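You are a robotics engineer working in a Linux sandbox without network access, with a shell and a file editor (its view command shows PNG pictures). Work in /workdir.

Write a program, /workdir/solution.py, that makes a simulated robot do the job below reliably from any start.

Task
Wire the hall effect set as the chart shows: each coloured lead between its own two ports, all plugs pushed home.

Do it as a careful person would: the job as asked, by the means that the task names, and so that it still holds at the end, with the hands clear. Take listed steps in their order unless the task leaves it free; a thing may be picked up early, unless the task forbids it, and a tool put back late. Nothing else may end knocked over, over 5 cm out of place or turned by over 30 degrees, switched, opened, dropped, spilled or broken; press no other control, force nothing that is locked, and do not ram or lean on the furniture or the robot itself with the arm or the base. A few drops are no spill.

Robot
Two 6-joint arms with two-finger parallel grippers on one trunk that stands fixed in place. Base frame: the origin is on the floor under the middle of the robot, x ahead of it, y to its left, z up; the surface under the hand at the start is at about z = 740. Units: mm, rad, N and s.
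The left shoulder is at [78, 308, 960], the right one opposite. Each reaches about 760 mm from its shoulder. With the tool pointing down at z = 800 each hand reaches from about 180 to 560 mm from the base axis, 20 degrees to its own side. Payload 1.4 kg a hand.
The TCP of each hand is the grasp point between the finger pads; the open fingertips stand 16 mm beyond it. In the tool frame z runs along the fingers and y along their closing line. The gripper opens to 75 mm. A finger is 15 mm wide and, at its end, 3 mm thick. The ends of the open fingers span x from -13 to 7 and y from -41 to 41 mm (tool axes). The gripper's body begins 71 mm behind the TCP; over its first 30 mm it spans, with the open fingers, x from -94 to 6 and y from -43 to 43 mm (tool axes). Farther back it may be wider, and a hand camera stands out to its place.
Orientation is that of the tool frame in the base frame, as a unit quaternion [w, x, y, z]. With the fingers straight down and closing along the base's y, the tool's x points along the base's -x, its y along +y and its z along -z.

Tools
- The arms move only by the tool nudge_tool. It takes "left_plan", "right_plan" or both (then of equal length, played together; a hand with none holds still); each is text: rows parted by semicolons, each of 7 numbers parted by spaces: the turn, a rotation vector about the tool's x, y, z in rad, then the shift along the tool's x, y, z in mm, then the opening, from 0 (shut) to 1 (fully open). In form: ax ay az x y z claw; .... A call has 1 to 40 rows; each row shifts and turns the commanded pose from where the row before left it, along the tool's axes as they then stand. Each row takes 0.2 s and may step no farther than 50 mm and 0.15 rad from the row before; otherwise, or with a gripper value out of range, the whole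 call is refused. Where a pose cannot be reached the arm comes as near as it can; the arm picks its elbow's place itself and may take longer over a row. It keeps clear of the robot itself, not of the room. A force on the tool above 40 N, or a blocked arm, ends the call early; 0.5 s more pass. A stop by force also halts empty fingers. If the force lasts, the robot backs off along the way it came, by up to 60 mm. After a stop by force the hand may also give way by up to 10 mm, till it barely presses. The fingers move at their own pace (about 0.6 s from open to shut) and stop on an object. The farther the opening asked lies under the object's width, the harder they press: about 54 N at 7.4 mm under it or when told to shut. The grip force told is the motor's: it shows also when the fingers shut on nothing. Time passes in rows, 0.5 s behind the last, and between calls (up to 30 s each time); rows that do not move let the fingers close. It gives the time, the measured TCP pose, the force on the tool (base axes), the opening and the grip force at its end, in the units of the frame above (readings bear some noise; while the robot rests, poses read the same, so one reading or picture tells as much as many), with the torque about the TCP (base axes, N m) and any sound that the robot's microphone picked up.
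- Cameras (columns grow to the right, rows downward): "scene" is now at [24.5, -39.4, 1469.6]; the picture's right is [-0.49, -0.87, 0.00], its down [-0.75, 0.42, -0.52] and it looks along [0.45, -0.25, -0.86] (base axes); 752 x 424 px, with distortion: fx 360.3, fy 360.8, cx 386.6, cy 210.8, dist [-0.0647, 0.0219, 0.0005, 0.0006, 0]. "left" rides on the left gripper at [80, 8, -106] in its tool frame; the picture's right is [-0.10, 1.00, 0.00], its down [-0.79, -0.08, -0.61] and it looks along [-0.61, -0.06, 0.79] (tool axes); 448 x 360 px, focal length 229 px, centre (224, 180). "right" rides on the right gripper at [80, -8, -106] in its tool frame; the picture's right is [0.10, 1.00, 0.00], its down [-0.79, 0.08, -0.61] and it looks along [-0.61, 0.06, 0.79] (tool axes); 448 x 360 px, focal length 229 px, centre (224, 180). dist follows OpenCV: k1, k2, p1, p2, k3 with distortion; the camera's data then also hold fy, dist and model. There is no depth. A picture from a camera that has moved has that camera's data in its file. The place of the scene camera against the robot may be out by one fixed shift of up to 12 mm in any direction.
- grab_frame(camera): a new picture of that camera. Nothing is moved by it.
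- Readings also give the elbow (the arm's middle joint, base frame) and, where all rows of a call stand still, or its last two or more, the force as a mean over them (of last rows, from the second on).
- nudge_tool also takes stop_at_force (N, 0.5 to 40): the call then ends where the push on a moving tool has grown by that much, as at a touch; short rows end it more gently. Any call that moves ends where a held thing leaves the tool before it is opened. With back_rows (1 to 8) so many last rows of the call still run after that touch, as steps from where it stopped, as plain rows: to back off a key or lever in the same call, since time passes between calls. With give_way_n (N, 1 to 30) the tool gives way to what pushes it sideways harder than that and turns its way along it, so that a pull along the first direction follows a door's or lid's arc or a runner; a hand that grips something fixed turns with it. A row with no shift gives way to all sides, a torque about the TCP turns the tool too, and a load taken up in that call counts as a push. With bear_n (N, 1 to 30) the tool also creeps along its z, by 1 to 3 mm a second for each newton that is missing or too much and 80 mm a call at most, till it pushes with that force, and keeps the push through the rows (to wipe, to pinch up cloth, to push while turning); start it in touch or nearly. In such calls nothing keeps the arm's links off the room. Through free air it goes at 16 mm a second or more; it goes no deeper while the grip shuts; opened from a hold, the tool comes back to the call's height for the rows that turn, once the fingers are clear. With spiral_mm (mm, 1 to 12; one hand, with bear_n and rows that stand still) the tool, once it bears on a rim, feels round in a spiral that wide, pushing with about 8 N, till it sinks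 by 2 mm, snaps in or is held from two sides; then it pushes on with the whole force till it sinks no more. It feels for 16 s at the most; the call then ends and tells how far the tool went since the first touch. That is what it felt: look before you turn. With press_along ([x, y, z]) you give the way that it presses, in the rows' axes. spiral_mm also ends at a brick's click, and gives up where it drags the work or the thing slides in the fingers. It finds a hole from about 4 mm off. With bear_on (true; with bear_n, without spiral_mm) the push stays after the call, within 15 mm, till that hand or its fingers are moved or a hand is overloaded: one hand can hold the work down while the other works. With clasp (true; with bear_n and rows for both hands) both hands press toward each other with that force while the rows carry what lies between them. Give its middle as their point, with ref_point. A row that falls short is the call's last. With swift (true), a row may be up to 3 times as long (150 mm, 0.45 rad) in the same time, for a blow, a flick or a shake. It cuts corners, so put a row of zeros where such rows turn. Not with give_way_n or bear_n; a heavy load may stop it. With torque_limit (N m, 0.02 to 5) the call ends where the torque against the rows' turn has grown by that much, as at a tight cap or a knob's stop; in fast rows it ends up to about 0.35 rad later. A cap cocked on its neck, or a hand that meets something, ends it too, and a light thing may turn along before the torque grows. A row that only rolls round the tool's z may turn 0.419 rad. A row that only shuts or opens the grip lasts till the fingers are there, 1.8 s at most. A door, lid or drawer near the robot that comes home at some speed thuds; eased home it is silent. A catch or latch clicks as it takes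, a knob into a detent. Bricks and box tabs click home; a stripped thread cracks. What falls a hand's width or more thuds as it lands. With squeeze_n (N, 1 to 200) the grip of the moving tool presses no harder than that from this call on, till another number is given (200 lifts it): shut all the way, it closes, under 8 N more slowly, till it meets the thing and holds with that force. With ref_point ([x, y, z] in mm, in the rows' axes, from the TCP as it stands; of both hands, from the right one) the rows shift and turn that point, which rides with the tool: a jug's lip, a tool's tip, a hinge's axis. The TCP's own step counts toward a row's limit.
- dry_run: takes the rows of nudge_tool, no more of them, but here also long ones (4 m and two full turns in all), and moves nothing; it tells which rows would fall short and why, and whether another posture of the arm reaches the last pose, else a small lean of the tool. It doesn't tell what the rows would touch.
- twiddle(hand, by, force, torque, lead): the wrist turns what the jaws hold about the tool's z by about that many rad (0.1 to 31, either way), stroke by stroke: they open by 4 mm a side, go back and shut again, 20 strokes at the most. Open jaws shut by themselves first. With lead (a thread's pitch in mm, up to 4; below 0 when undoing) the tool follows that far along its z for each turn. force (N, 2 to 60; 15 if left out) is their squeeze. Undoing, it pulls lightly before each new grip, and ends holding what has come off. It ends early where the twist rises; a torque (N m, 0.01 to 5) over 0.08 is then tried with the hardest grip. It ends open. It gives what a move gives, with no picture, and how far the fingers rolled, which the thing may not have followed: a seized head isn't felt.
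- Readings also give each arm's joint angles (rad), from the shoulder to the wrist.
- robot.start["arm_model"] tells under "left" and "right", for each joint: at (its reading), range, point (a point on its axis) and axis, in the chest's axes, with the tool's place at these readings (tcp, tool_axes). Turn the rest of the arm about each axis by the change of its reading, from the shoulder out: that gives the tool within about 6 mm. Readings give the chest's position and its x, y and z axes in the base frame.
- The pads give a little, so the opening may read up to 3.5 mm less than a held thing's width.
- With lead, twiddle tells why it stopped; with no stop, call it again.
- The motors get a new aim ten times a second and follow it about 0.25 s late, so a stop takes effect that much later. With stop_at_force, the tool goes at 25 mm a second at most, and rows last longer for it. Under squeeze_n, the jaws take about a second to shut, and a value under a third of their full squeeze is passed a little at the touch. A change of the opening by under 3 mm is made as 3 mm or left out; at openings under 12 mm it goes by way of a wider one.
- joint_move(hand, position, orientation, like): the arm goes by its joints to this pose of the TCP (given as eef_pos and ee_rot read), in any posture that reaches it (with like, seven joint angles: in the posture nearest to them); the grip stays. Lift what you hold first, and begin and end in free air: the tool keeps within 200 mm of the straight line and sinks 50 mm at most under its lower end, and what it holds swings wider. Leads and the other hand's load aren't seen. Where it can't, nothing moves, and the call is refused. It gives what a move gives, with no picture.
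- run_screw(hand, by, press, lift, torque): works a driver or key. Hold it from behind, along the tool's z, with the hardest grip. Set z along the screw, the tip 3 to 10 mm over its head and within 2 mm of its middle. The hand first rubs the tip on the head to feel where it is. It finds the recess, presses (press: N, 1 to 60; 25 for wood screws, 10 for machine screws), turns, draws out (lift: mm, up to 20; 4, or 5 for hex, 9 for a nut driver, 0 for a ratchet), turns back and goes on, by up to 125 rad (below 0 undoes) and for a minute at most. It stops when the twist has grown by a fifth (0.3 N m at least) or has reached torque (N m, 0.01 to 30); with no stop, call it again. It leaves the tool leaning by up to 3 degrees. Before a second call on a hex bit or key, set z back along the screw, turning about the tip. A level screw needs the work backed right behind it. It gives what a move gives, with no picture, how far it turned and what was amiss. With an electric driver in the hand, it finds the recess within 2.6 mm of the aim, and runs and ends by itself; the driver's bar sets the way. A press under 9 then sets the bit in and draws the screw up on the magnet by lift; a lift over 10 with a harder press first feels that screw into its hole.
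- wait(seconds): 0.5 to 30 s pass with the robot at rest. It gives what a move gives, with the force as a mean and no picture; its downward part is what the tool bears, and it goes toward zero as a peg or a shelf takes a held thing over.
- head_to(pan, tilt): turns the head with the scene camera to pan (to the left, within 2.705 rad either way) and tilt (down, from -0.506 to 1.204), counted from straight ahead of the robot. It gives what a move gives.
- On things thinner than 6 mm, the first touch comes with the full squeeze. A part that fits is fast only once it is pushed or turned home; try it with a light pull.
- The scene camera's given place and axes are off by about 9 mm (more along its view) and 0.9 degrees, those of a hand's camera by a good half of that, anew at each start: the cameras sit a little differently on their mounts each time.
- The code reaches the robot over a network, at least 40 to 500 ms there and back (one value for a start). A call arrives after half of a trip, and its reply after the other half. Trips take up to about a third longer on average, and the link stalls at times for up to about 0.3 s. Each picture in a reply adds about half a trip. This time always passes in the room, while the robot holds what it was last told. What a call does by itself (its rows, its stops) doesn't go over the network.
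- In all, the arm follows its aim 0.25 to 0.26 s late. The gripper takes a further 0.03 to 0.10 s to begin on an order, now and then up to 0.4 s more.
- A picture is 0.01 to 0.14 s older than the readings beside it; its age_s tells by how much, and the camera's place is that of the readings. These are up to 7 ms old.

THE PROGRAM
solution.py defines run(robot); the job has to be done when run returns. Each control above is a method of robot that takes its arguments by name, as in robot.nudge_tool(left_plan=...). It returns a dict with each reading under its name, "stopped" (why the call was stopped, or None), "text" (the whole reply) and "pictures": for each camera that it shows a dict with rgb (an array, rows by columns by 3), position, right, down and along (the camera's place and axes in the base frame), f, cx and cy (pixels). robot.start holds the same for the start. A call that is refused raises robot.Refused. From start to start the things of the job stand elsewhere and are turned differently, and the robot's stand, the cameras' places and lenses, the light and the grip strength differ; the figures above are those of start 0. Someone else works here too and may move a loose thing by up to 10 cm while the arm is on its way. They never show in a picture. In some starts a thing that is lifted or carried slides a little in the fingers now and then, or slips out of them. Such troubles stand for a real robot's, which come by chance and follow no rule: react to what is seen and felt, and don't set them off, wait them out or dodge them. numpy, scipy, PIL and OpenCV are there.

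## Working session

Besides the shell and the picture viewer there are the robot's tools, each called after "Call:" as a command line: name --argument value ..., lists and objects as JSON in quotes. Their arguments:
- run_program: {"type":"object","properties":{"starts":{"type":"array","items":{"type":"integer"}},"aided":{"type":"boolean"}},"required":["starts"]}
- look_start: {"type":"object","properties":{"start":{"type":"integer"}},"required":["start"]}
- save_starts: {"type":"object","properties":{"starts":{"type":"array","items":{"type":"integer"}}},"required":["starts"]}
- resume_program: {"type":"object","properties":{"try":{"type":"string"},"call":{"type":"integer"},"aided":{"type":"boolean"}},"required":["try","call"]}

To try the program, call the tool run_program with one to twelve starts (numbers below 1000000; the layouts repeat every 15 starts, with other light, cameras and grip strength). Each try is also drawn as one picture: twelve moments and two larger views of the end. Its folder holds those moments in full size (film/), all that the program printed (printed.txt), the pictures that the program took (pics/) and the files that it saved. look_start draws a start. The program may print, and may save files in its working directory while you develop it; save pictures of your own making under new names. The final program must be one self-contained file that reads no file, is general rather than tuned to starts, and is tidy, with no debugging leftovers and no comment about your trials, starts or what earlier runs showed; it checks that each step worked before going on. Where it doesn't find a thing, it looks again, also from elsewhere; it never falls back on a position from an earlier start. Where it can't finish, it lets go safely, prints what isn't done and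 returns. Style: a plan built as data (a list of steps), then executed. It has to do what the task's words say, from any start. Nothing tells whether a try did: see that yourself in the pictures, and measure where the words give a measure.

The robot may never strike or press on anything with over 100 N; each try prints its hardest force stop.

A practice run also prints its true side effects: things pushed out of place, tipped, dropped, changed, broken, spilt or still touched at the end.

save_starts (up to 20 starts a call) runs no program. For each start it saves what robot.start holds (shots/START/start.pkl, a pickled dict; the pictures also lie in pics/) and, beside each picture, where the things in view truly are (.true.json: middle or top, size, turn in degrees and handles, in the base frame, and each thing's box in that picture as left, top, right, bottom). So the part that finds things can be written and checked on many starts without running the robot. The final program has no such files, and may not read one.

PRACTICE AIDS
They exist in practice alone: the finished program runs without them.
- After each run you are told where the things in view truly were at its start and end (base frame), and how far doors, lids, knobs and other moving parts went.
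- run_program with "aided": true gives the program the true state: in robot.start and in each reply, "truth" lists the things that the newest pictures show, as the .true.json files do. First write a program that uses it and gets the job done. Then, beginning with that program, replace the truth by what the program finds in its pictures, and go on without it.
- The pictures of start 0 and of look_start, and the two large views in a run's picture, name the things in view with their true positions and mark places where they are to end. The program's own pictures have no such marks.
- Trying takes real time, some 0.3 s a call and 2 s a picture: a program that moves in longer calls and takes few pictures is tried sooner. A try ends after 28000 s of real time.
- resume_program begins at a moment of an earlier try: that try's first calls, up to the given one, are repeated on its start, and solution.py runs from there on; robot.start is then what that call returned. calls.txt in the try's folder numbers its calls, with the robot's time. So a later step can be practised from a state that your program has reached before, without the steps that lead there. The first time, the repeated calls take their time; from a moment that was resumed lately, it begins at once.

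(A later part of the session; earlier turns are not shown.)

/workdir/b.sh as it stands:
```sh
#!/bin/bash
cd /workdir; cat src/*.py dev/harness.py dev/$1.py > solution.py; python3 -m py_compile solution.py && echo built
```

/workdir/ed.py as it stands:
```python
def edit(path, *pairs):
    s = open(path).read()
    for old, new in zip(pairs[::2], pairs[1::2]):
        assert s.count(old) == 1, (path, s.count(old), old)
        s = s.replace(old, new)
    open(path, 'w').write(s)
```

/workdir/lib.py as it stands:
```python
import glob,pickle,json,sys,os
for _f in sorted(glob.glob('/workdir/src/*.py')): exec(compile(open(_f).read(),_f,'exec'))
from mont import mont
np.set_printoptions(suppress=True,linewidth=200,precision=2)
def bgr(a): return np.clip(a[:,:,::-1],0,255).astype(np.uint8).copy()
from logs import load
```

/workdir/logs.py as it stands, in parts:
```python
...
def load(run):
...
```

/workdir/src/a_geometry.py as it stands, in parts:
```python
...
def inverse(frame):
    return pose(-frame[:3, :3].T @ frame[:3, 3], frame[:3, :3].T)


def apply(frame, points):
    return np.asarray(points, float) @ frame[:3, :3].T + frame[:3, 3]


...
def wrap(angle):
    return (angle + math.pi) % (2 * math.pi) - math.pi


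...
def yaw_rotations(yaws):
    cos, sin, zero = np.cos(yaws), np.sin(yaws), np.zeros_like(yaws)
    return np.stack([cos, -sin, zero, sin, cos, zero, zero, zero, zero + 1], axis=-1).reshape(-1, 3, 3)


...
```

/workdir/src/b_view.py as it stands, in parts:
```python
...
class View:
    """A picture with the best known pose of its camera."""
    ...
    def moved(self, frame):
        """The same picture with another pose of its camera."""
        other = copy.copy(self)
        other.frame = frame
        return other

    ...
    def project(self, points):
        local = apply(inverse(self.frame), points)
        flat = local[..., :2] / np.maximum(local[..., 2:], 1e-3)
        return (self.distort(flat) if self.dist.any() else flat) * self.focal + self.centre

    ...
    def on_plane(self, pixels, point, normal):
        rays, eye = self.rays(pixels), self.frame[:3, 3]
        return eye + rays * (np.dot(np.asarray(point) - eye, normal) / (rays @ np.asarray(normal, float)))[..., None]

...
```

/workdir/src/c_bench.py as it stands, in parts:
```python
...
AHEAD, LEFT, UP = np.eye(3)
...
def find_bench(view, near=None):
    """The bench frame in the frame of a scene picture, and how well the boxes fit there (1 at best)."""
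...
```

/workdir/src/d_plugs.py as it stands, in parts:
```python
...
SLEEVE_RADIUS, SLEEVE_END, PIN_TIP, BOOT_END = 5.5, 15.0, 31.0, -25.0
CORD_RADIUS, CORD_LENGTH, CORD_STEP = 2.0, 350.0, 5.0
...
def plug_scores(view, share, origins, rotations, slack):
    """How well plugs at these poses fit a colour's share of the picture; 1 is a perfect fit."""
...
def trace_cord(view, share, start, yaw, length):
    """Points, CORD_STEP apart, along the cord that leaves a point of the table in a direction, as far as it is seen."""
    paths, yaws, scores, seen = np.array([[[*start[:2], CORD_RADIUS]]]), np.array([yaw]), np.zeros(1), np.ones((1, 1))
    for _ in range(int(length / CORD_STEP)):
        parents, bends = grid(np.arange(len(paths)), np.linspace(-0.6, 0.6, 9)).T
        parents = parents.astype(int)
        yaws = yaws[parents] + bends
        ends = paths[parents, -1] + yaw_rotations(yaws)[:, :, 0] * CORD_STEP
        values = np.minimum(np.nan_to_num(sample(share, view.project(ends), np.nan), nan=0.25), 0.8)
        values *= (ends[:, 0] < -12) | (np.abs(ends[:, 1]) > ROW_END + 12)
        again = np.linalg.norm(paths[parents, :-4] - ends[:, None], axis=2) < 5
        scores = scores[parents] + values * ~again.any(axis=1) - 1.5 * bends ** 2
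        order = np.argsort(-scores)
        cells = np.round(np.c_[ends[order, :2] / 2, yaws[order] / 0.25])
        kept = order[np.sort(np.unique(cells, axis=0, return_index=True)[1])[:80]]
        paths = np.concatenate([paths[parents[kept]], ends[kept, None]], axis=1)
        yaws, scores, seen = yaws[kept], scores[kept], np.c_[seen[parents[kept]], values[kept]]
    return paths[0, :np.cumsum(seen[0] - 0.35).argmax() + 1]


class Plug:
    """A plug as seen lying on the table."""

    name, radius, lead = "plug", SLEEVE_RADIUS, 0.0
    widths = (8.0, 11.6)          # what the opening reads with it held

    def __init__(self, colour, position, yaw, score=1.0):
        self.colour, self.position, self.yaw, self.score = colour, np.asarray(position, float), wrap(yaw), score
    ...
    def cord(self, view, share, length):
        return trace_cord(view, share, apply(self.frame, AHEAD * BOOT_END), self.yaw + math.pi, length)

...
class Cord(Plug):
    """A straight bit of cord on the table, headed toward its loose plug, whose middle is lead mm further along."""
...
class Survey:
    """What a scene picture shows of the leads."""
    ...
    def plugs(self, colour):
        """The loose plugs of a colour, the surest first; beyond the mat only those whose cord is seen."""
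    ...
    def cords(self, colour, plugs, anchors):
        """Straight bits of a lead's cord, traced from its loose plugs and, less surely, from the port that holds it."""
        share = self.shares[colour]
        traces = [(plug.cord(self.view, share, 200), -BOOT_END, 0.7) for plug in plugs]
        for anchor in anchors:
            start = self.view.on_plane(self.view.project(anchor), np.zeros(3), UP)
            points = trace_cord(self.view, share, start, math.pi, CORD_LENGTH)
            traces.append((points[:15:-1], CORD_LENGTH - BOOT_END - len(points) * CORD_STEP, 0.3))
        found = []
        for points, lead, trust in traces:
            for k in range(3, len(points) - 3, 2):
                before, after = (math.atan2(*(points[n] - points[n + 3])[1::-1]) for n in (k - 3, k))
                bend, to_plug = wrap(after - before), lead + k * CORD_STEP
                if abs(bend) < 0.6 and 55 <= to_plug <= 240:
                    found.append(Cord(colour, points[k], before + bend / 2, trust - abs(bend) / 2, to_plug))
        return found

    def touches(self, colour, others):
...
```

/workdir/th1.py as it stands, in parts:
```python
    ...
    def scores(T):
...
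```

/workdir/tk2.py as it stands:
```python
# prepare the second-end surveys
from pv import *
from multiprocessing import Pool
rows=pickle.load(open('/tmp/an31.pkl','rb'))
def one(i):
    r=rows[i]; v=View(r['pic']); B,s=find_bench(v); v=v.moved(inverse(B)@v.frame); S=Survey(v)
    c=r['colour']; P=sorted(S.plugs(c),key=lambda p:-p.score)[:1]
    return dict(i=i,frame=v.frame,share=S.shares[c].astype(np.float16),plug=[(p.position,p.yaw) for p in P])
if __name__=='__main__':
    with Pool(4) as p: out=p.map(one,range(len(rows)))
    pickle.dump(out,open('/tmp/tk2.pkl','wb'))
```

```bash
cd /workdir; grep -n "def wrap" -A4 src/a_geometry.py; cat > /tmp/e1.py <<'E'
from ed import edit
edit('src/d_plugs.py',
'''    """Points, CORD_STEP apart, along the cord that leaves a point of the table in a direction, as far as it is seen."""
''','''    """Points, CORD_STEP apart, along the cord that leaves a point of the table in a direction, as far as it is seen.

    Many paths are followed at once, also ones that lie far apart, so that each branch of a crossing is tried.
    """
''',
'''        scores = scores[parents] + values * ~again.any(axis=1) - 1.5 * bends ** 2
        order = np.argsort(-scores)
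        cells = np.round(np.c_[ends[order, :2] / 2, yaws[order] / 0.25])
        kept = order[np.sort(np.unique(cells, axis=0, return_index=True)[1])[:80]]
''','''        scores = scores[parents] + values * ~again.any(axis=1) - 1.8 * bends ** 2
        order = np.argsort(-scores)
        cells = [np.round(np.c_[ends[order, :2] / 2, yaws[order] / 0.25] / size) @ [1, 1e3, 1e6] for size in (1, 3, 8)]
        kept = order[np.unique(np.hstack([np.sort(np.unique(cell, return_index=True)[1])[:50] for cell in cells]))]
''',
'''    return paths[0, :np.cumsum(seen[0] - 0.35).argmax() + 1]

''','''    return paths[0, :np.cumsum(seen[0] - 0.35).argmax() + 1]


def bits_of(points, lead):
    """For the inner points of a trace that begins lead mm from a plug: place, heading and way to it, and the bend."""
    for k in range(3, len(points) - 3):
        before, after = (math.atan2(*(points[n] - points[n + 3])[1::-1]) for n in (k - 3, k))
        yield points[k], before + wrap(after - before) / 2, lead + k * CORD_STEP, abs(wrap(after - before))

''',
'''        """Straight bits of a lead's cord, traced from its loose plugs and, less surely, from the port that holds it."""
        share = self.shares[colour]
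        traces = [(plug.cord(self.view, share, 200), -BOOT_END, 0.7) for plug in plugs]
        for anchor in anchors:
            start = self.view.on_plane(self.view.project(anchor), np.zeros(3), UP)
            points = trace_cord(self.view, share, start, math.pi, CORD_LENGTH)
            traces.append((points[:15:-1], CORD_LENGTH - BOOT_END - len(points) * CORD_STEP, 0.3))
        found = []
        for points, lead, trust in traces:
            for k in range(3, len(points) - 3, 2):
                before, after = (math.atan2(*(points[n] - points[n + 3])[1::-1]) for n in (k - 3, k))
                bend, to_plug = wrap(after - before), lead + k * CORD_STEP
                if abs(bend) < 0.6 and 55 <= to_plug <= 240:
                    found.append(Cord(colour, points[k], before + bend / 2, trust - abs(bend) / 2, to_plug))
        return found
''','''        """Straight bits of a lead's cord, traced from its loose plugs and, less surely, from the port that holds it.

        A trace from a plug counts up to its first sharp corner, where it may have cut across a loop.
        """
        share, traces = self.shares[colour], []
        for plug in plugs:
            bits = bits_of(plug.cord(self.view, share, CORD_LENGTH), -BOOT_END)
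            traces.append((itertools.takewhile(lambda bit: bit[-1] < 0.8, bits), 0.7, 220))
        for anchor in anchors:
            start = self.view.on_plane(self.view.project(anchor), np.zeros(3), UP)
            points = trace_cord(self.view, share, start, math.pi, CORD_LENGTH)
            traces.append((bits_of(points[:15:-1], CORD_LENGTH - BOOT_END - len(points) * CORD_STEP), 0.3, 240))
        return [Cord(colour, point, yaw, trust - bend / 2, lead) for bits, trust, farthest in traces
                for point, yaw, lead, bend in list(bits)[::2] if bend < 0.6 and 55 <= lead <= farthest]
''')
E
python3 - < /tmp/e1.py; awk 'length>120' src/*.py; python3 tk.py 331 379 380 415 417 130
```

```text
77:def wrap(angle):
78-    return (angle + math.pi) % (2 * math.pi) - math.pi
79-
80-
81-def hand_rotation(yaw, tilt):
```

View /workdir/v/a.png

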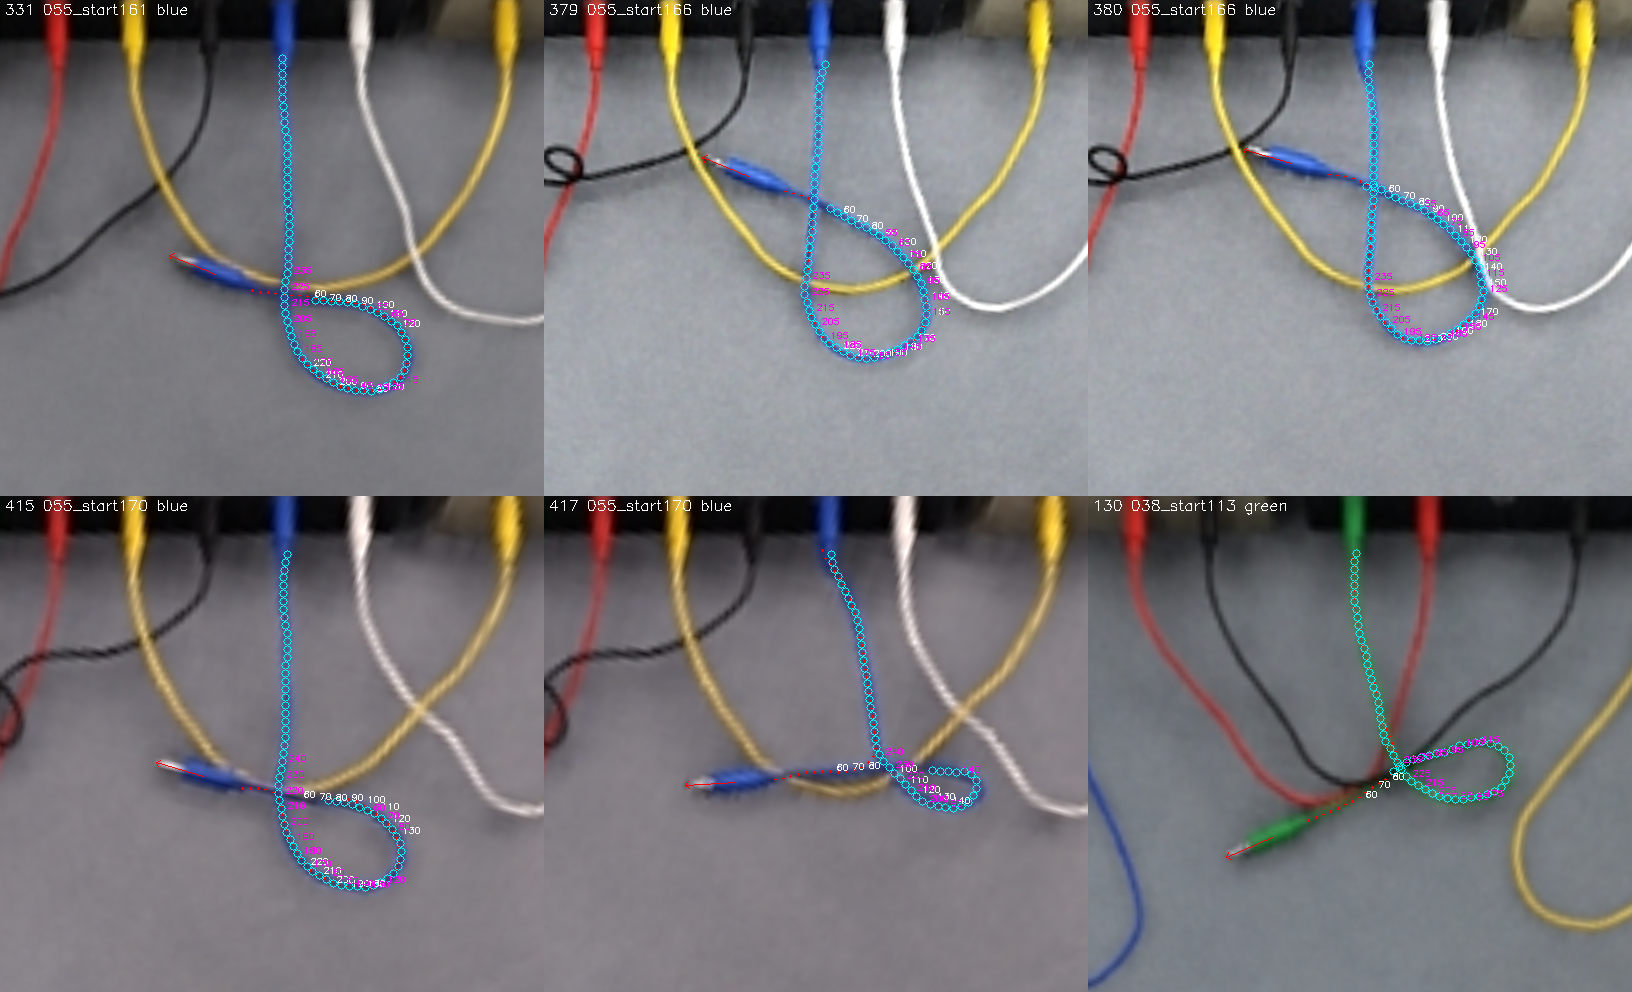

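```bash
cd /workdir; cp /tmp/tk2.pkl /tmp/tk2_old.pkl; time python3 tk2.py; python3 - <<'E'
import pickle,numpy as np
A=pickle.load(open('/tmp/tk2_old.pkl','rb'));B=pickle.load(open('/tmp/tk2.pkl','rb'))
n=0
for a,b in zip(A,B):
    if len(a['plug'])!=len(b['plug']) or a['plug'] and (np.linalg.norm(a['plug'][0][0]-b['plug'][0][0])>1 or abs(a['plug'][0][1]-b['plug'][0][1])>.05):
        n+=1; print(a['i'],a['plug'],b['plug'])
print(n)
E
cat tp.py | head -30
```

```text
123 [(array([-145.8132475,  206.8031505,    5.5      ]), np.float64(0.817758040957278))] [(array([-155.59755163,  198.18698655,    5.5       ]), np.float64(-2.4438346126325152))]
1
from lib import *
import time
for r in sys.argv[1:]:
    st,L=pickle.load(open(f'runs/{r}/log.pkl','rb')); ims=[]
    for l in L:
        if l['kind']!='pic': continue
        T=[t for t in l['truth'] if t['name'].endswith('plug')]
        if l['cam']=='scene':
            v=View(l['pic']); B,s=find_bench(v); v=v.moved(inverse(B)@v.frame); print(read_chart(v))
            t=time.time(); S=table_shares(v,15); area=plane_grid(np.array([60,600,5.5]),-LEFT,-AHEAD,np.arange(1200.),np.arange(400.))
            for c in COLOURS: print([(p,round(p.score,2)) for p in find_plugs(v,S[c],c,area)])
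            print(time.time()-t)
        else:
            v=View(l['pic'],l['frame']); B=l['bench']; S=table_shares(v,61,hand_mask(v.moved(l['mount']),l['width'])); out=[]
            for t in T:
                h=math.radians(t['yaw']+90); p=apply(inverse(B),np.array(t['centre'])-3*heading(h)); p[2]=5.5; c=t['name'].split()[0]
                if np.linalg.norm(p-v.frame[:3,3])>230 or not v.sees(v.project(p),25) or np.isnan(sample(S[c],v.project(p))): continue
                P=find_plugs(v,S[c],c,plane_grid(p+[45,45,0],-LEFT,-AHEAD,np.arange(90.),np.arange(90.)),3)
                out.append((c,)+((tuple((P[0].position-p)[:2].round(1).tolist()),round(math.degrees(wrap(P[0].yaw-h))),round(P[0].score,2)) if P else ()))
            print(l['cam'][0],out)
        im=np.nan_to_num(np.stack([S['blue']+S['white']+S['black']*.7,S['green']+S['white']+S['yellow'],S['red']+S['white']+S['yellow']+S['black']*.7],-1),nan=.15)
        if l['cam']!='scene': ims+=[bgr(v.rgb),(im.clip(0,1)*255).astype(np.uint8)]
    mont(ims[:16],4,'v/a.png')
real	1m47.005s
user	3m14.639s
sys	0m14.669s
```

```bash
cd /workdir; python3 tk.py 123; python3 - <<'E'
from pv import *
rows=pickle.load(open('/tmp/an31.pkl','rb')); r=rows[123]
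v=View(r['pic']); B,s=find_bench(v); v=v.moved(inverse(B)@v.frame); S=Survey(v)
print([(apply(inverse(B),t['centre']).round(),t['yaw']) for t in r['truth'] if t['name']=='green plug'])
sh=S.shares['green']
for pos,yaw in (([-145.8,206.8,5.5],.8178),([-155.6,198.2,5.5],-2.4438)):
    p=Plug('green',pos,yaw); print(p,len(p.cord(v,sh,50)),plug_scores(v,sh,p.position[None],yaw_rotations(np.array([yaw])),2.6))
print([(p,p.score) for p in S.plugs('green')])
E
```

```text
[]
green plug at -146, 207, turned 47 1 [0.67]
green plug at -156, 198, turned -140 2 [0.66]
[(green plug at -156, 198, turned -140, 0.6752345504541881)]
```

View /workdir/v/a.png

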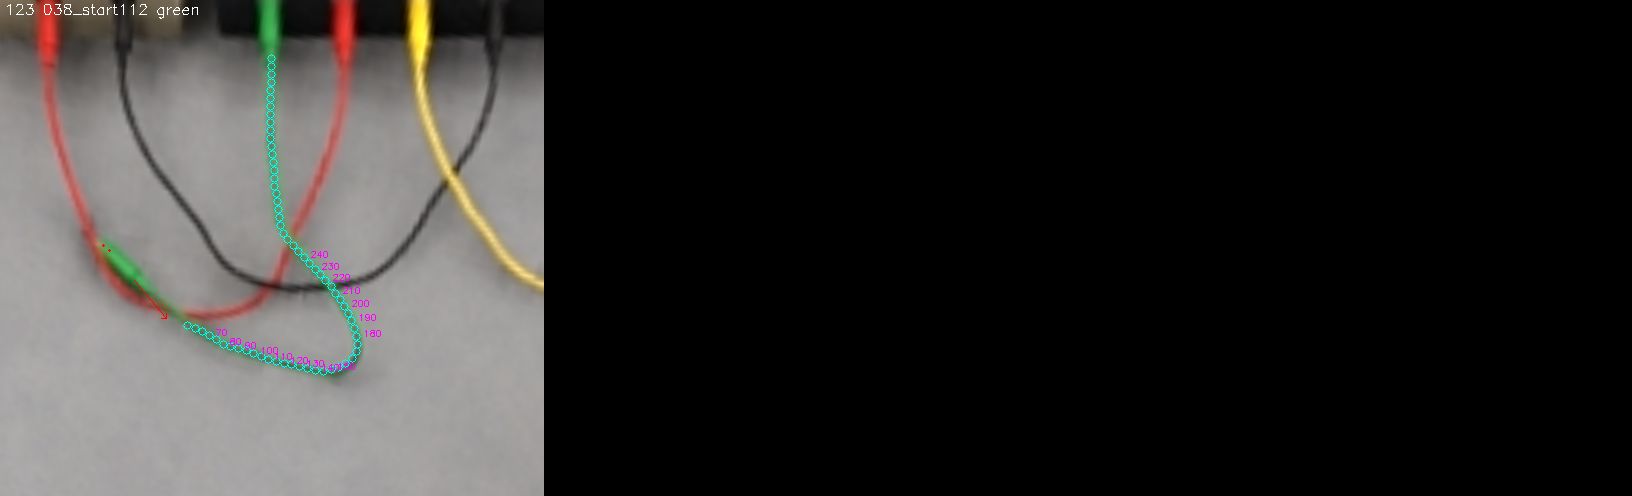

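```bash
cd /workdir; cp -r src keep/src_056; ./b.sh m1
```

```text
built
```

Call:
run_program --starts '[172,173,174,175,176,177,178,179,180,181,182,183]' --aided true

```text
start 172: the program ran to its end; ended at 1091 s after 591 calls; force stops 1, the hardest at 40 N; side effects: none; picture: runs/056_start172/film.png
truly, at the start (base frame, mm): blue lead middle [279.0, 204.0, 742.0]; blue plug middle [399.0, 251.0, 745.0], turned -81.0 degrees; blue plug middle [388.0, 168.0, 745.0], turned -89.0 degrees; red lead middle [281.0, 96.0, 743.0]; red plug middle [398.0, 115.0, 745.0], turned -101.0 degrees; red plug middle [389.0, 35.0, 745.0], turned -101.0 degrees; white lead middle [327.0, -113.0, 743.0]; white plug middle [400.0, -14.0, 745.0], turned -58.0 degrees; white plug middle [446.0, -88.0, 745.0], turned -57.0 degrees; black lead middle [316.0, -195.0, 743.0]; black plug middle [430.0, -159.0, 745.0], turned -94.0 degrees; black plug middle [430.0, -235.0, 745.0], turned -90.0 degrees; yellow lead middle [387.0, -378.0, 743.0]; yellow plug middle [461.0, -281.0, 745.0], turned -58.0 degrees; yellow plug middle [507.0, -353.0, 745.0], turned -58.0 degrees; green lead middle [382.0, -553.0, 743.0]
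truly, at the end (base frame, mm): blue lead middle [451.0, -268.0, 773.0]; blue plug middle [543.0, -355.0, 776.0], turned -90.0 degrees; blue plug middle [543.0, -178.0, 776.0], turned -90.0 degrees; red lead middle [436.0, 48.0, 758.0]; red plug middle [543.0, 135.0, 776.0], turned -90.0 degrees; red plug middle [543.0, -43.0, 776.0], turned -90.0 degrees; white lead middle [437.0, -316.0, 765.0]; white plug middle [543.0, -400.0, 776.0], turned 90.0 degrees; white plug middle [543.0, -223.0, 776.0], turned -90.0 degrees; black lead middle [443.0, -21.0, 759.0]; black plug middle [543.0, -133.0, 776.0], turned 90.0 degrees; black plug middle [543.0, 90.0, 776.0], turned 90.0 degrees; yellow lead middle [444.0, -200.0, 756.0]; yellow plug middle [543.0, -88.0, 776.0], turned -90.0 degrees; yellow plug middle [543.0, -310.0, 776.0], turned -90.0 degrees; green lead middle [439.0, 97.0, 767.0]
                                                                                                                                                                                                                                                                                                                                                                                                                                                                                                                                                                                                                                                                                                                                                                                                                                                                                                                                                                                                                                                                                                                                                                                                                                                                                                                                                                                                                                                                                                                                                    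                                                                                                                                                                                                                                                                                                                                                                                                                                                                                                                                                                                                                                                                                                                                                                                                                                                                                                                                                                                                                 
FILLED 12 time 1090 calls 591

start 173: the program ran to its end; ended at 905 s after 491 calls; force stops 0; side effects: none; picture: runs/056_start173/film.png
truly, at the start (base frame, mm): blue lead middle [336.0, 244.0, 744.0]; blue plug middle [427.0, 331.0, 745.0], turned -65.0 degrees; blue plug middle [455.0, 248.0, 746.0], turned -64.0 degrees; red lead middle [386.0, 180.0, 743.0]; red plug middle [508.0, 211.0, 745.0], turned -94.0 degrees; red plug middle [492.0, 128.0, 745.0], turned -95.0 degrees; white lead middle [354.0, 108.0, 743.0]; white plug middle [471.0, 74.0, 745.0], turned -125.0 degrees; white plug middle [422.0, 6.0, 745.0], turned -126.0 degrees; black lead middle [379.0, -113.0, 743.0]; black plug middle [492.0, -65.0, 745.0], turned -87.0 degrees; black plug middle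 [496.0, -150.0, 745.0], turned -87.0 degrees; yellow lead middle [261.0, -199.0, 743.0]; yellow plug middle [372.0, -146.0, 746.0], turned -86.0 degrees; yellow plug middle [378.0, -235.0, 745.0], turned -86.0 degrees; green lead middle [319.0, -302.0, 743.0]
truly, at the end (base frame, mm): blue lead middle [472.0, -219.0, 769.0]; blue plug middle [543.0, -128.0, 776.0], turned -90.0 degrees; blue plug middle [543.0, -305.0, 776.0], turned -90.0 degrees; red lead middle [437.0, 93.0, 759.0]; red plug middle [543.0, 7.0, 776.0], turned 90.0 degrees; red plug middle [543.0, 185.0, 776.0], turned 90.0 degrees; white lead middle [495.0, -274.0, 766.0]; white plug middle [543.0, -173.0, 776.0], turned -90.0 degrees; white plug middle [543.0, -350.0, 776.0], turned 90.0 degrees; black lead middle [464.0, 32.0, 770.0]; black plug middle [543.0, -83.0, 776.0], turned -90.0 degrees; black plug middle [543.0, 140.0, 776.0], turned -89.0 degrees; yellow lead middle [473.0, -152.0, 771.0]; yellow plug middle [543.0, -260.0, 776.0], turned -90.0 degrees; yellow plug middle [543.0, -38.0, 776.0], turned 90.0 degrees; green lead middle [436.0, 141.0, 758.0]
                                                                                                                                                                                                                                                                                                                                                                                                                                                                                                                                                                                                                                                                                                                                                                                                                                                                                                                                                                                                                                                                                                                                                                                                                                                                                  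                                                                                                                                                                                                                                                                                                                                                                                                                                                                                                                                                                                                                                                                                                                                                                                                                                                                                                                                                                                                                                                                                                                                                                                                                                                                                    
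FILLED 12 time 904 calls 491

start 174: the program ran to its end; ended at 656 s after 419 calls; force stops 2, the hardest at 40 N; side effects: none; picture: runs/056_start174/film.png
truly, at the start (base frame, mm): blue lead middle [322.0, 158.0, 743.0]; blue plug middle [443.0, 170.0, 745.0], turned -105.0 degrees; blue plug middle [422.0, 88.0, 745.0], turned -105.0 degrees; red lead middle [327.0, 26.0, 743.0]; red plug middle [445.0, 35.0, 745.0], turned -106.0 degrees; red plug middle [427.0, -51.0, 745.0], turned -108.0 degrees; white lead middle [374.0, -60.0, 743.0]; white plug middle [483.0, -8.0, 745.0], turned -90.0 degrees; white plug middle [492.0, -93.0, 745.0], turned -86.0 degrees; black lead middle [307.0, -151.0, 743.0]; black plug middle [428.0, -139.0, 745.0], turned -105.0 degrees; black plug middle [406.0, -222.0, 745.0], turned -105.0 degrees; yellow lead middle [259.0, -248.0, 743.0]; yellow plug middle [362.0, -181.0, 746.0], turned -77.0 degrees; yellow plug middle [380.0, -264.0, 745.0], turned -77.0 degrees; green lead middle [308.0, -372.0, 743.0]
truly, at the end (base frame, mm): blue lead middle [438.0, -275.0, 762.0]; blue plug middle [543.0, -355.0, 776.0], turned 90.0 degrees; blue plug middle [543.0, -178.0, 776.0], turned -90.0 degrees; red lead middle [436.0, 45.0, 757.0]; red plug middle [543.0, 135.0, 776.0], turned -90.0 degrees; red plug middle [543.0, -43.0, 776.0], turned -90.0 degrees; white lead middle [438.0, -319.0, 765.0]; white plug middle [543.0, -400.0, 776.0], turned 90.0 degrees; white plug middle [543.0, -223.0, 776.0], turned -90.0 degrees; black lead middle [442.0, -20.0, 760.0]; black plug middle [543.0, 90.0, 776.0], turned -90.0 degrees; black plug middle [543.0, -133.0, 776.0], turned -90.0 degrees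; yellow lead middle [441.0, -199.0, 770.0]; yellow plug middle [543.0, -88.0, 776.0], turned -90.0 degrees; yellow plug middle [543.0, -310.0, 776.0], turned -90.0 degrees; green lead middle [436.0, 91.0, 757.0]
                                                                                                                                                                                                                                                                                                                                                                                                                                                                                                                                                                                                                                                                                                                                                                                                                                                                                                                                                                                                                                                                                                                                                                                                                                                                                                                                                                                                                                                                                                                                                                                                                                                                                                                                                                                                                                                                                                                                                                                                                                                                                                                                                                                                                                                                           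                                                                                                                                                                                                                                                                                           
FILLED 12 time 656 calls 419

start 175: the program ran to its end; ended at 977 s after 583 calls; force stops 0; side effects: none; picture: runs/056_start175/film.png
truly, at the start (base frame, mm): blue lead middle [351.0, 282.0, 743.0]; blue plug middle [472.0, 290.0, 745.0], turned -106.0 degrees; blue plug middle [448.0, 209.0, 745.0], turned -106.0 degrees; red lead middle [325.0, 125.0, 743.0]; red plug middle [438.0, 172.0, 745.0], turned -88.0 degrees; red plug middle [441.0, 87.0, 745.0], turned -88.0 degrees; white lead middle [250.0, -80.0, 743.0]; white plug middle [372.0, -83.0, 745.0], turned -113.0 degrees; white plug middle [340.0, -163.0, 745.0], turned -112.0 degrees; black lead middle [332.0, -53.0, 743.0]; black plug middle [447.0, -12.0, 745.0], turned -91.0 degrees; black plug middle [445.0, -97.0, 745.0], turned -90.0 degrees; yellow lead middle [276.0, -269.0, 743.0]; yellow plug middle [396.0, -292.0, 745.0], turned -121.0 degrees; yellow plug middle [351.0, -364.0, 745.0], turned -121.0 degrees; green lead middle [319.0, -498.0, 743.0]
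truly, at the end (base frame, mm): blue lead middle [407.0, -274.0, 762.0]; blue plug middle [493.0, -355.0, 776.0], turned -90.0 degrees; blue plug middle [493.0, -178.0, 776.0], turned -90.0 degrees; red lead middle [387.0, 47.0, 756.0]; red plug middle [493.0, 135.0, 776.0], turned -90.0 degrees; red plug middle [493.0, -43.0, 776.0], turned -90.0 degrees; white lead middle [386.0, -307.0, 758.0]; white plug middle [493.0, -223.0, 776.0], turned -90.0 degrees; white plug middle [493.0, -400.0, 776.0], turned -90.0 degrees; black lead middle [393.0, -21.0, 757.0]; black plug middle [493.0, 90.0, 776.0], turned -90.0 degrees; black plug middle [493.0, -133.0, 776.0], turned -90.0 degrees; yellow lead middle [394.0, -199.0, 756.0]; yellow plug middle [493.0, -88.0, 776.0], turned -90.0 degrees; yellow plug middle [493.0, -310.0, 776.0], turned -90.0 degrees; green lead middle [406.0, 95.0, 761.0]
                                                                                                                                                                                                                                                                                                                                                                                                                                                                                                                                                                                                                                                                                                                                                                                                                                                                                                                                                                                                                                                                                                                                                                                                                                                                                                                                                                                                                                                                                                                                                 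                                                                                                                                                                                                                                                                                                                                                                                                                                                                                                                                                                                                                                                                                                                                                                                                                                                                                                                                                                                                                     
FILLED 12 time 977 calls 583

start 176: the program ran to its end; ended at 848 s after 473 calls; force stops 1, the hardest at 40 N; side effects: none; picture: runs/056_start176/film.png
truly, at the start (base frame, mm): blue lead middle [261.0, 218.0, 742.0]; blue plug middle [379.0, 248.0, 745.0], turned -96.0 degrees; blue plug middle [370.0, 164.0, 745.0], turned -96.0 degrees; red lead middle [378.0, 43.0, 743.0]; red plug middle [500.0, 43.0, 745.0], turned -110.0 degrees; red plug middle [470.0, -37.0, 745.0], turned -110.0 degrees; white lead middle [387.0, -146.0, 743.0]; white plug middle [494.0, -87.0, 745.0], turned -81.0 degrees; white plug middle [507.0, -171.0, 745.0], turned -81.0 degrees; black lead middle [311.0, -117.0, 744.0]; black plug middle [431.0, -140.0, 746.0], turned -122.0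 degrees; black plug middle [387.0, -213.0, 746.0], turned -121.0 degrees; yellow lead middle [369.0, -258.0, 745.0]; yellow plug middle [486.0, -233.0, 745.0], turned -98.0 degrees; yellow plug middle [475.0, -317.0, 745.0], turned -98.0 degrees; green lead middle [252.0, -354.0, 742.0]
truly, at the end (base frame, mm): blue lead middle [444.0, -272.0, 771.0]; blue plug middle [543.0, -355.0, 776.0], turned -90.0 degrees; blue plug middle [543.0, -178.0, 776.0], turned -90.0 degrees; red lead middle [437.0, 43.0, 756.0]; red plug middle [543.0, 135.0, 776.0], turned -90.0 degrees; red plug middle [543.0, -43.0, 776.0], turned -90.0 degrees; white lead middle [436.0, -312.0, 757.0]; white plug middle [543.0, -223.0, 776.0], turned -90.0 degrees; white plug middle [543.0, -400.0, 776.0], turned -90.0 degrees; black lead middle [462.0, -17.0, 766.0]; black plug middle [543.0, -132.0, 776.0], turned -90.0 degrees; black plug middle [543.0, 90.0, 776.0], turned -89.0 degrees; yellow lead middle [444.0, -200.0, 758.0]; yellow plug middle [543.0, -88.0, 776.0], turned -90.0 degrees; yellow plug middle [543.0, -310.0, 776.0], turned -90.0 degrees; green lead middle [438.0, 94.0, 769.0]
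                                                                                                                                                                                                                                                                                                                                                                                                                                                                                                                                                                                                                                                                                                                                                                                                                                                                                                                                                                                                                                                                                                                                                                                                                                                                                                                                                                                                                                                                                                                                                                                                                                                                                                                                                                                                                                                                                                                                                                                                                                                                                                                                                                                                                                                                                                                                                                                                                                                                                                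                                                                      
FILLED 12 time 848 calls 473

start 177: the program ran to its end; ended at 932 s after 532 calls; force stops 3, the hardest at 40 N; side effects: none; picture: runs/056_start177/film.png
truly, at the start (base frame, mm): blue lead middle [327.0, 316.0, 743.0]; blue plug middle [442.0, 357.0, 745.0], turned -91.0 degrees; blue plug middle [441.0, 272.0, 745.0], turned -91.0 degrees; red lead middle [332.0, 160.0, 743.0]; red plug middle [427.0, 237.0, 745.0], turned -71.0 degrees; red plug middle [454.0, 156.0, 745.0], turned -71.0 degrees; white lead middle [300.0, -59.0, 743.0]; white plug middle [401.0, 10.0, 745.0], turned -76.0 degrees; white plug middle [422.0, -73.0, 745.0], turned -76.0 degrees; black lead middle [379.0, -73.0, 743.0]; black plug middle [492.0, -29.0, 745.0], turned -88.0 degrees; black plug middle [495.0, -114.0, 745.0], turned -91.0 degrees; yellow lead middle [329.0, -188.0, 743.0]; yellow plug middle [450.0, -179.0, 745.0], turned -106.0 degrees; yellow plug middle [427.0, -261.0, 745.0], turned -106.0 degrees; green lead middle [254.0, -276.0, 742.0]
truly, at the end (base frame, mm): blue lead middle [436.0, -166.0, 758.0]; blue plug middle [543.0, -78.0, 776.0], turned -90.0 degrees; blue plug middle [543.0, -255.0, 776.0], turned -89.0 degrees; red lead middle [436.0, 147.0, 757.0]; red plug middle [543.0, 235.0, 776.0], turned -90.0 degrees; red plug middle [543.0, 58.0, 776.0], turned -90.0 degrees; white lead middle [437.0, -213.0, 756.0]; white plug middle [543.0, -122.0, 776.0], turned -90.0 degrees; white plug middle [543.0, -300.0, 776.0], turned -90.0 degrees; black lead middle [444.0, 78.0, 756.0]; black plug middle [543.0, 190.0, 776.0], turned -90.0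 degrees; black plug middle [543.0, -32.0, 776.0], turned -90.0 degrees; yellow lead middle [444.0, -100.0, 756.0]; yellow plug middle [543.0, 12.0, 776.0], turned -90.0 degrees; yellow plug middle [543.0, -210.0, 776.0], turned -90.0 degrees; green lead middle [437.0, 189.0, 770.0]
                                                                                                                                                                                                                                                                                                                                                                                                                                                                                                                                                                                                                                                                                                                                                                                                                                                                                                                                                                                                                                                                                                                                                                                                                                                                                                                                                                                                                                                                                                                                                                                                                                                                                                                                                                                                                                                                                                                                                                                                                                                                                                                                                                                                    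                                                                                                                                                                                                                                                                                                                                                                  
FILLED 12 time 932 calls 532

start 178: the program ran to its end; ended at 962 s after 551 calls; force stops 1, the hardest at 40 N; side effects: none; picture: runs/056_start178/film.png
truly, at the start (base frame, mm): blue lead middle [273.0, 139.0, 742.0]; blue plug middle [345.0, 238.0, 745.0], turned -56.0 degrees; blue plug middle [392.0, 168.0, 745.0], turned -56.0 degrees; red lead middle [379.0, 57.0, 743.0]; red plug middle [471.0, 120.0, 745.0], turned -83.0 degrees; red plug middle [511.0, 38.0, 745.0], turned -79.0 degrees; white lead middle [392.0, 41.0, 743.0]; white plug middle [521.0, 67.0, 745.0], turned -92.0 degrees; white plug middle [490.0, -7.0, 745.0], turned -95.0 degrees; black lead middle [369.0, -70.0, 743.0]; black plug middle [489.0, -93.0, 745.0], turned -121.0 degrees; black plug middle [445.0, -166.0, 745.0], turned -121.0 degrees; yellow lead middle [369.0, -357.0, 743.0]; yellow plug middle [466.0, -284.0, 745.0], turned -68.0 degrees; yellow plug middle [492.0, -364.0, 745.0], turned -76.0 degrees; green lead middle [344.0, -470.0, 743.0]
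truly, at the end (base frame, mm): blue lead middle [439.0, -272.0, 767.0]; blue plug middle [543.0, -355.0, 776.0], turned 91.0 degrees; blue plug middle [543.0, -178.0, 776.0], turned -90.0 degrees; red lead middle [436.0, 46.0, 757.0]; red plug middle [543.0, 135.0, 776.0], turned -90.0 degrees; red plug middle [543.0, -43.0, 776.0], turned -90.0 degrees; white lead middle [437.0, -311.0, 758.0]; white plug middle [543.0, -223.0, 776.0], turned -90.0 degrees; white plug middle [543.0, -400.0, 776.0], turned -90.0 degrees; black lead middle [442.0, -22.0, 759.0]; black plug middle [543.0, 90.0, 776.0], turned -90.0 degrees; black plug middle [543.0, -133.0, 776.0], turned -90.0 degrees; yellow lead middle [443.0, -200.0, 757.0]; yellow plug middle [543.0, -88.0, 776.0], turned -90.0 degrees; yellow plug middle [543.0, -310.0, 776.0], turned -90.0 degrees; green lead middle [437.0, 97.0, 764.0]
                                                                                                                                                                                                                                                                                                                                                                                                                                                                                                                                                                                                                                                                                                                                                                                                                                                                                                                                                                                                                                                                                                                                                                                                                                                                                                                                                                                                                                                                                                                                                  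                                                                                                                                                                                                                                                                                                                                                                                                                                                                                                                                                                                                                                                                                                                                                                                                                                                                                                                                                                                                                    
FILLED 12 time 962 calls 551

start 179: the program ran to its end; ended at 669 s after 417 calls; force stops 0; side effects: none; picture: runs/056_start179/film.png
truly, at the start (base frame, mm): blue lead middle [259.0, 91.0, 742.0]; blue plug middle [338.0, 184.0, 745.0], turned -61.0 degrees; blue plug middle [380.0, 110.0, 745.0], turned -61.0 degrees; red lead middle [293.0, -35.0, 744.0]; red plug middle [392.0, 35.0, 745.0], turned -75.0 degrees; red plug middle [415.0, -47.0, 745.0], turned -76.0 degrees; white lead middle [351.0, -49.0, 743.0]; white plug middle [468.0, -10.0, 745.0], turned -92.0 degrees; white plug middle [463.0, -95.0, 745.0], turned -92.0 degrees; black lead middle [388.0, -243.0, 743.0]; black plug middle [509.0, -223.0, 745.0], turned -101.0 degrees; black plug middle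 [492.0, -307.0, 745.0], turned -100.0 degrees; yellow lead middle [308.0, -212.0, 743.0]; yellow plug middle [427.0, -180.0, 745.0], turned -94.0 degrees; yellow plug middle [418.0, -264.0, 745.0], turned -99.0 degrees; green lead middle [249.0, -418.0, 742.0]
truly, at the end (base frame, mm): blue lead middle [436.0, -266.0, 757.0]; blue plug middle [543.0, -178.0, 776.0], turned -90.0 degrees; blue plug middle [543.0, -355.0, 776.0], turned -90.0 degrees; red lead middle [437.0, 46.0, 757.0]; red plug middle [543.0, 135.0, 776.0], turned -90.0 degrees; red plug middle [543.0, -43.0, 776.0], turned -90.0 degrees; white lead middle [436.0, -312.0, 758.0]; white plug middle [543.0, -222.0, 776.0], turned -91.0 degrees; white plug middle [543.0, -400.0, 776.0], turned -90.0 degrees; black lead middle [443.0, -22.0, 758.0]; black plug middle [543.0, 90.0, 776.0], turned -90.0 degrees; black plug middle [543.0, -133.0, 776.0], turned -90.0 degrees; yellow lead middle [443.0, -199.0, 758.0]; yellow plug middle [543.0, -88.0, 776.0], turned -90.0 degrees; yellow plug middle [543.0, -310.0, 776.0], turned -90.0 degrees; green lead middle [436.0, 91.0, 758.0]
                                                                                                                                                                                                                                                                                                                                                                                                                                                                                                                                                                                                                                                                                                                                                                                                                                                                                                                                                                                                                                                                                                                                                                                                                                                                           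                                                                                                                                                                                                                                                                                                                                                                                                                                                                                                                                                                                                                                                                                                                                                                                                                                                                                                                                                                                                                                                                                                                                                                                                                                                                                           
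FILLED 12 time 669 calls 417

start 180: the program ran to its end; ended at 808 s after 472 calls; force stops 1, the hardest at 40 N; side effects: none; picture: runs/056_start180/film.png
truly, at the start (base frame, mm): blue lead middle [335.0, 130.0, 743.0]; blue plug middle [448.0, 176.0, 745.0], turned -88.0 degrees; blue plug middle [450.0, 91.0, 745.0], turned -88.0 degrees; red lead middle [342.0, 29.0, 743.0]; red plug middle [463.0, 48.0, 745.0], turned -101.0 degrees; red plug middle [446.0, -35.0, 745.0], turned -101.0 degrees; white lead middle [318.0, -25.0, 743.0]; white plug middle [436.0, 4.0, 745.0], turned -97.0 degrees; white plug middle [426.0, -81.0, 745.0], turned -97.0 degrees; black lead middle [395.0, -143.0, 743.0]; black plug middle [510.0, -101.0, 745.0], turned -91.0 degrees; black plug middle [509.0, -186.0, 745.0], turned -91.0 degrees; yellow lead middle [289.0, -243.0, 743.0]; yellow plug middle [408.0, -271.0, 745.0], turned -124.0 degrees; yellow plug middle [361.0, -342.0, 746.0], turned -123.0 degrees; green lead middle [376.0, -367.0, 743.0]
truly, at the end (base frame, mm): blue lead middle [505.0, -285.0, 775.0]; blue plug middle [543.0, -178.0, 776.0], turned -90.0 degrees; blue plug middle [543.0, -355.0, 776.0], turned -90.0 degrees; red lead middle [437.0, 49.0, 757.0]; red plug middle [543.0, 135.0, 776.0], turned -90.0 degrees; red plug middle [543.0, -43.0, 776.0], turned -90.0 degrees; white lead middle [436.0, -311.0, 757.0]; white plug middle [543.0, -223.0, 776.0], turned -90.0 degrees; white plug middle [543.0, -400.0, 776.0], turned -90.0 degrees; black lead middle [443.0, -23.0, 758.0]; black plug middle [543.0, 90.0, 776.0], turned -90.0 degrees; black plug middle [543.0, -133.0, 776.0], turned -90.0 degrees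; yellow lead middle [443.0, -198.0, 758.0]; yellow plug middle [543.0, -88.0, 776.0], turned -90.0 degrees; yellow plug middle [543.0, -310.0, 776.0], turned -90.0 degrees; green lead middle [436.0, 90.0, 759.0]
                                                                                                                                                                                                                                                                                                                                                                                                                                                                                                                                                                                                                                                                                                                                                                                                                                                                                                                                                                                                                                                                                                                                                                                                                                                                                                                                                                                                                                                                                                                                                                                                                                                                                                                                                                                                                                                                                                                                                                                                                                                                                                                                                                                                                                                                           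                                                                                                                                                                                                                                                                                           
FILLED 12 time 807 calls 472

start 181: the program ran to its end; ended at 849 s after 486 calls; force stops 0; side effects: none; picture: runs/056_start181/film.png
truly, at the start (base frame, mm): blue lead middle [303.0, 270.0, 743.0]; blue plug middle [404.0, 339.0, 745.0], turned -76.0 degrees; blue plug middle [424.0, 256.0, 745.0], turned -76.0 degrees; red lead middle [293.0, 134.0, 743.0]; red plug middle [390.0, 207.0, 745.0], turned -74.0 degrees; red plug middle [414.0, 125.0, 745.0], turned -74.0 degrees; white lead middle [299.0, 14.0, 743.0]; white plug middle [415.0, 51.0, 745.0], turned -93.0 degrees; white plug middle [412.0, -34.0, 745.0], turned -93.0 degrees; black lead middle [253.0, -126.0, 743.0]; black plug middle [370.0, -88.0, 745.0], turned -92.0 degrees; black plug middle [366.0, -173.0, 745.0], turned -92.0 degrees; yellow lead middle [321.0, -278.0, 743.0]; yellow plug middle [438.0, -242.0, 745.0], turned -93.0 degrees; yellow plug middle [433.0, -327.0, 745.0], turned -93.0 degrees; green lead middle [328.0, -394.0, 743.0]
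truly, at the end (base frame, mm): blue lead middle [415.0, -231.0, 770.0]; blue plug middle [493.0, -128.0, 776.0], turned -90.0 degrees; blue plug middle [493.0, -305.0, 776.0], turned 90.0 degrees; red lead middle [386.0, 94.0, 758.0]; red plug middle [493.0, 185.0, 776.0], turned -90.0 degrees; red plug middle [493.0, 7.0, 776.0], turned -90.0 degrees; white lead middle [386.0, -259.0, 759.0]; white plug middle [493.0, -172.0, 776.0], turned -90.0 degrees; white plug middle [493.0, -350.0, 776.0], turned -90.0 degrees; black lead middle [392.0, 29.0, 759.0]; black plug middle [493.0, 140.0, 776.0], turned -90.0 degrees; black plug middle [493.0, -83.0, 776.0], turned -90.0 degrees; yellow lead middle [393.0, -149.0, 758.0]; yellow plug middle [493.0, -38.0, 776.0], turned -90.0 degrees; yellow plug middle [493.0, -260.0, 776.0], turned -90.0 degrees; green lead middle [424.0, 154.0, 772.0]
                                                                                                                                                                                                                                                                                                                                                                                                                                                                                                                                                                                                                                                                                                                                                                                                                                                                                                                                                                                                                                                                                                                                                                                                                                                                                                                                                                                                                                                                                                                                                    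                                                                                                                                                                                                                                                                                                                                                                                                                                                                                                                                                                                                                                                                                                                                                                                                                                                                                                                                                                                                                  
FILLED 12 time 848 calls 486

start 182: the program ran to its end; ended at 871 s after 502 calls; force stops 0; side effects: none; picture: runs/056_start182/film.png
truly, at the start (base frame, mm): blue lead middle [269.0, 215.0, 742.0]; blue plug middle [370.0, 283.0, 745.0], turned -77.0 degrees; blue plug middle [390.0, 200.0, 745.0], turned -77.0 degrees; red lead middle [337.0, 72.0, 743.0]; red plug middle [436.0, 144.0, 745.0], turned -72.0 degrees; red plug middle [459.0, 64.0, 745.0], turned -79.0 degrees; white lead middle [366.0, 59.0, 743.0]; white plug middle [481.0, 103.0, 745.0], turned -90.0 degrees; white plug middle [480.0, 17.0, 745.0], turned -85.0 degrees; black lead middle [385.0, -69.0, 743.0]; black plug middle [494.0, -15.0, 745.0], turned -84.0 degrees; black plug middle [503.0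, -99.0, 745.0], turned -84.0 degrees; yellow lead middle [309.0, -154.0, 743.0]; yellow plug middle [431.0, -154.0, 745.0], turned -110.0 degrees; yellow plug middle [402.0, -233.0, 745.0], turned -110.0 degrees; green lead middle [321.0, -292.0, 743.0]
truly, at the end (base frame, mm): blue lead middle [503.0, -184.0, 775.0]; blue plug middle [543.0, -78.0, 776.0], turned -90.0 degrees; blue plug middle [543.0, -255.0, 776.0], turned -90.0 degrees; red lead middle [437.0, 145.0, 756.0]; red plug middle [543.0, 235.0, 776.0], turned -90.0 degrees; red plug middle [543.0, 57.0, 776.0], turned -90.0 degrees; white lead middle [436.0, -212.0, 757.0]; white plug middle [543.0, -123.0, 776.0], turned -90.0 degrees; white plug middle [543.0, -300.0, 776.0], turned -90.0 degrees; black lead middle [443.0, 76.0, 758.0]; black plug middle [543.0, 190.0, 776.0], turned -90.0 degrees; black plug middle [543.0, -33.0, 776.0], turned -90.0 degrees; yellow lead middle [443.0, -98.0, 758.0]; yellow plug middle [543.0, 12.0, 776.0], turned -90.0 degrees; yellow plug middle [543.0, -210.0, 776.0], turned -90.0 degrees; green lead middle [498.0, 208.0, 764.0]
                                                                                                                                                                                                                                                                                                                                                                                                                                                                                                                                                                                                                                                                                                                                                                                                                                                                                                                                                                                                                                                                                                                                                                                                                                                                                     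                                                                                                                                                                                                                                                                                                                                                                                                                                                                                                                                                                                                                                                                                                                                                                                                                                                                                                                                                                                                                                                                                                                                                                                                                                                                                 
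FILLED 12 time 871 calls 502

start 183: the program ran to its end; ended at 841 s after 500 calls; force stops 1, the hardest at 40 N; side effects: none; picture: runs/056_start183/film.png
truly, at the start (base frame, mm): blue lead middle [238.0, 185.0, 741.0]; blue plug middle [329.0, 267.0, 745.0], turned -68.0 degrees; blue plug middle [360.0, 189.0, 745.0], turned -68.0 degrees; red lead middle [347.0, 86.0, 743.0]; red plug middle [460.0, 133.0, 745.0], turned -88.0 degrees; red plug middle [463.0, 48.0, 745.0], turned -88.0 degrees; white lead middle [318.0, -42.0, 743.0]; white plug middle [436.0, 4.0, 745.0], turned -85.0 degrees; white plug middle [428.0, -80.0, 745.0], turned -87.0 degrees; black lead middle [357.0, -64.0, 743.0]; black plug middle [478.0, -45.0, 745.0], turned -102.0 degrees; black plug middle [459.0, -129.0, 745.0], turned -98.0 degrees; yellow lead middle [329.0, -241.0, 743.0]; yellow plug middle [440.0, -190.0, 745.0], turned -86.0 degrees; yellow plug middle [447.0, -275.0, 745.0], turned -86.0 degrees; green lead middle [337.0, -288.0, 743.0]
truly, at the end (base frame, mm): blue lead middle [436.0, -166.0, 758.0]; blue plug middle [543.0, -78.0, 776.0], turned -90.0 degrees; blue plug middle [543.0, -255.0, 776.0], turned -90.0 degrees; red lead middle [436.0, 145.0, 757.0]; red plug middle [543.0, 235.0, 776.0], turned -90.0 degrees; red plug middle [543.0, 57.0, 776.0], turned -90.0 degrees; white lead middle [436.0, -210.0, 757.0]; white plug middle [543.0, -123.0, 776.0], turned -90.0 degrees; white plug middle [543.0, -300.0, 776.0], turned -90.0 degrees; black lead middle [442.0, 79.0, 758.0]; black plug middle [543.0, 190.0, 776.0], turned -90.0 degrees; black plug middle [543.0, -33.0, 776.0], turned -90.0 degrees; yellow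 lead middle [443.0, -99.0, 758.0]; yellow plug middle [543.0, 12.0, 776.0], turned -90.0 degrees; yellow plug middle [543.0, -210.0, 776.0], turned -90.0 degrees; green lead middle [438.0, 193.0, 761.0]
                                                                                                                                                                                                                                                                                                                                                                                                                                                                                                                                                                                                                                                                                                                                                                                                                                                                                                                                                                                                                                                                                                                                                                                                                                                                                                                                                                                                                                                                                                                                                                                                                                                                                                                                                                                                                                                                                                                                                                                                                                                                                                                                                                                                                                                                                    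                                                                                                                                                                                                                                                                                  
FILLED 12 time 840 calls 500
```

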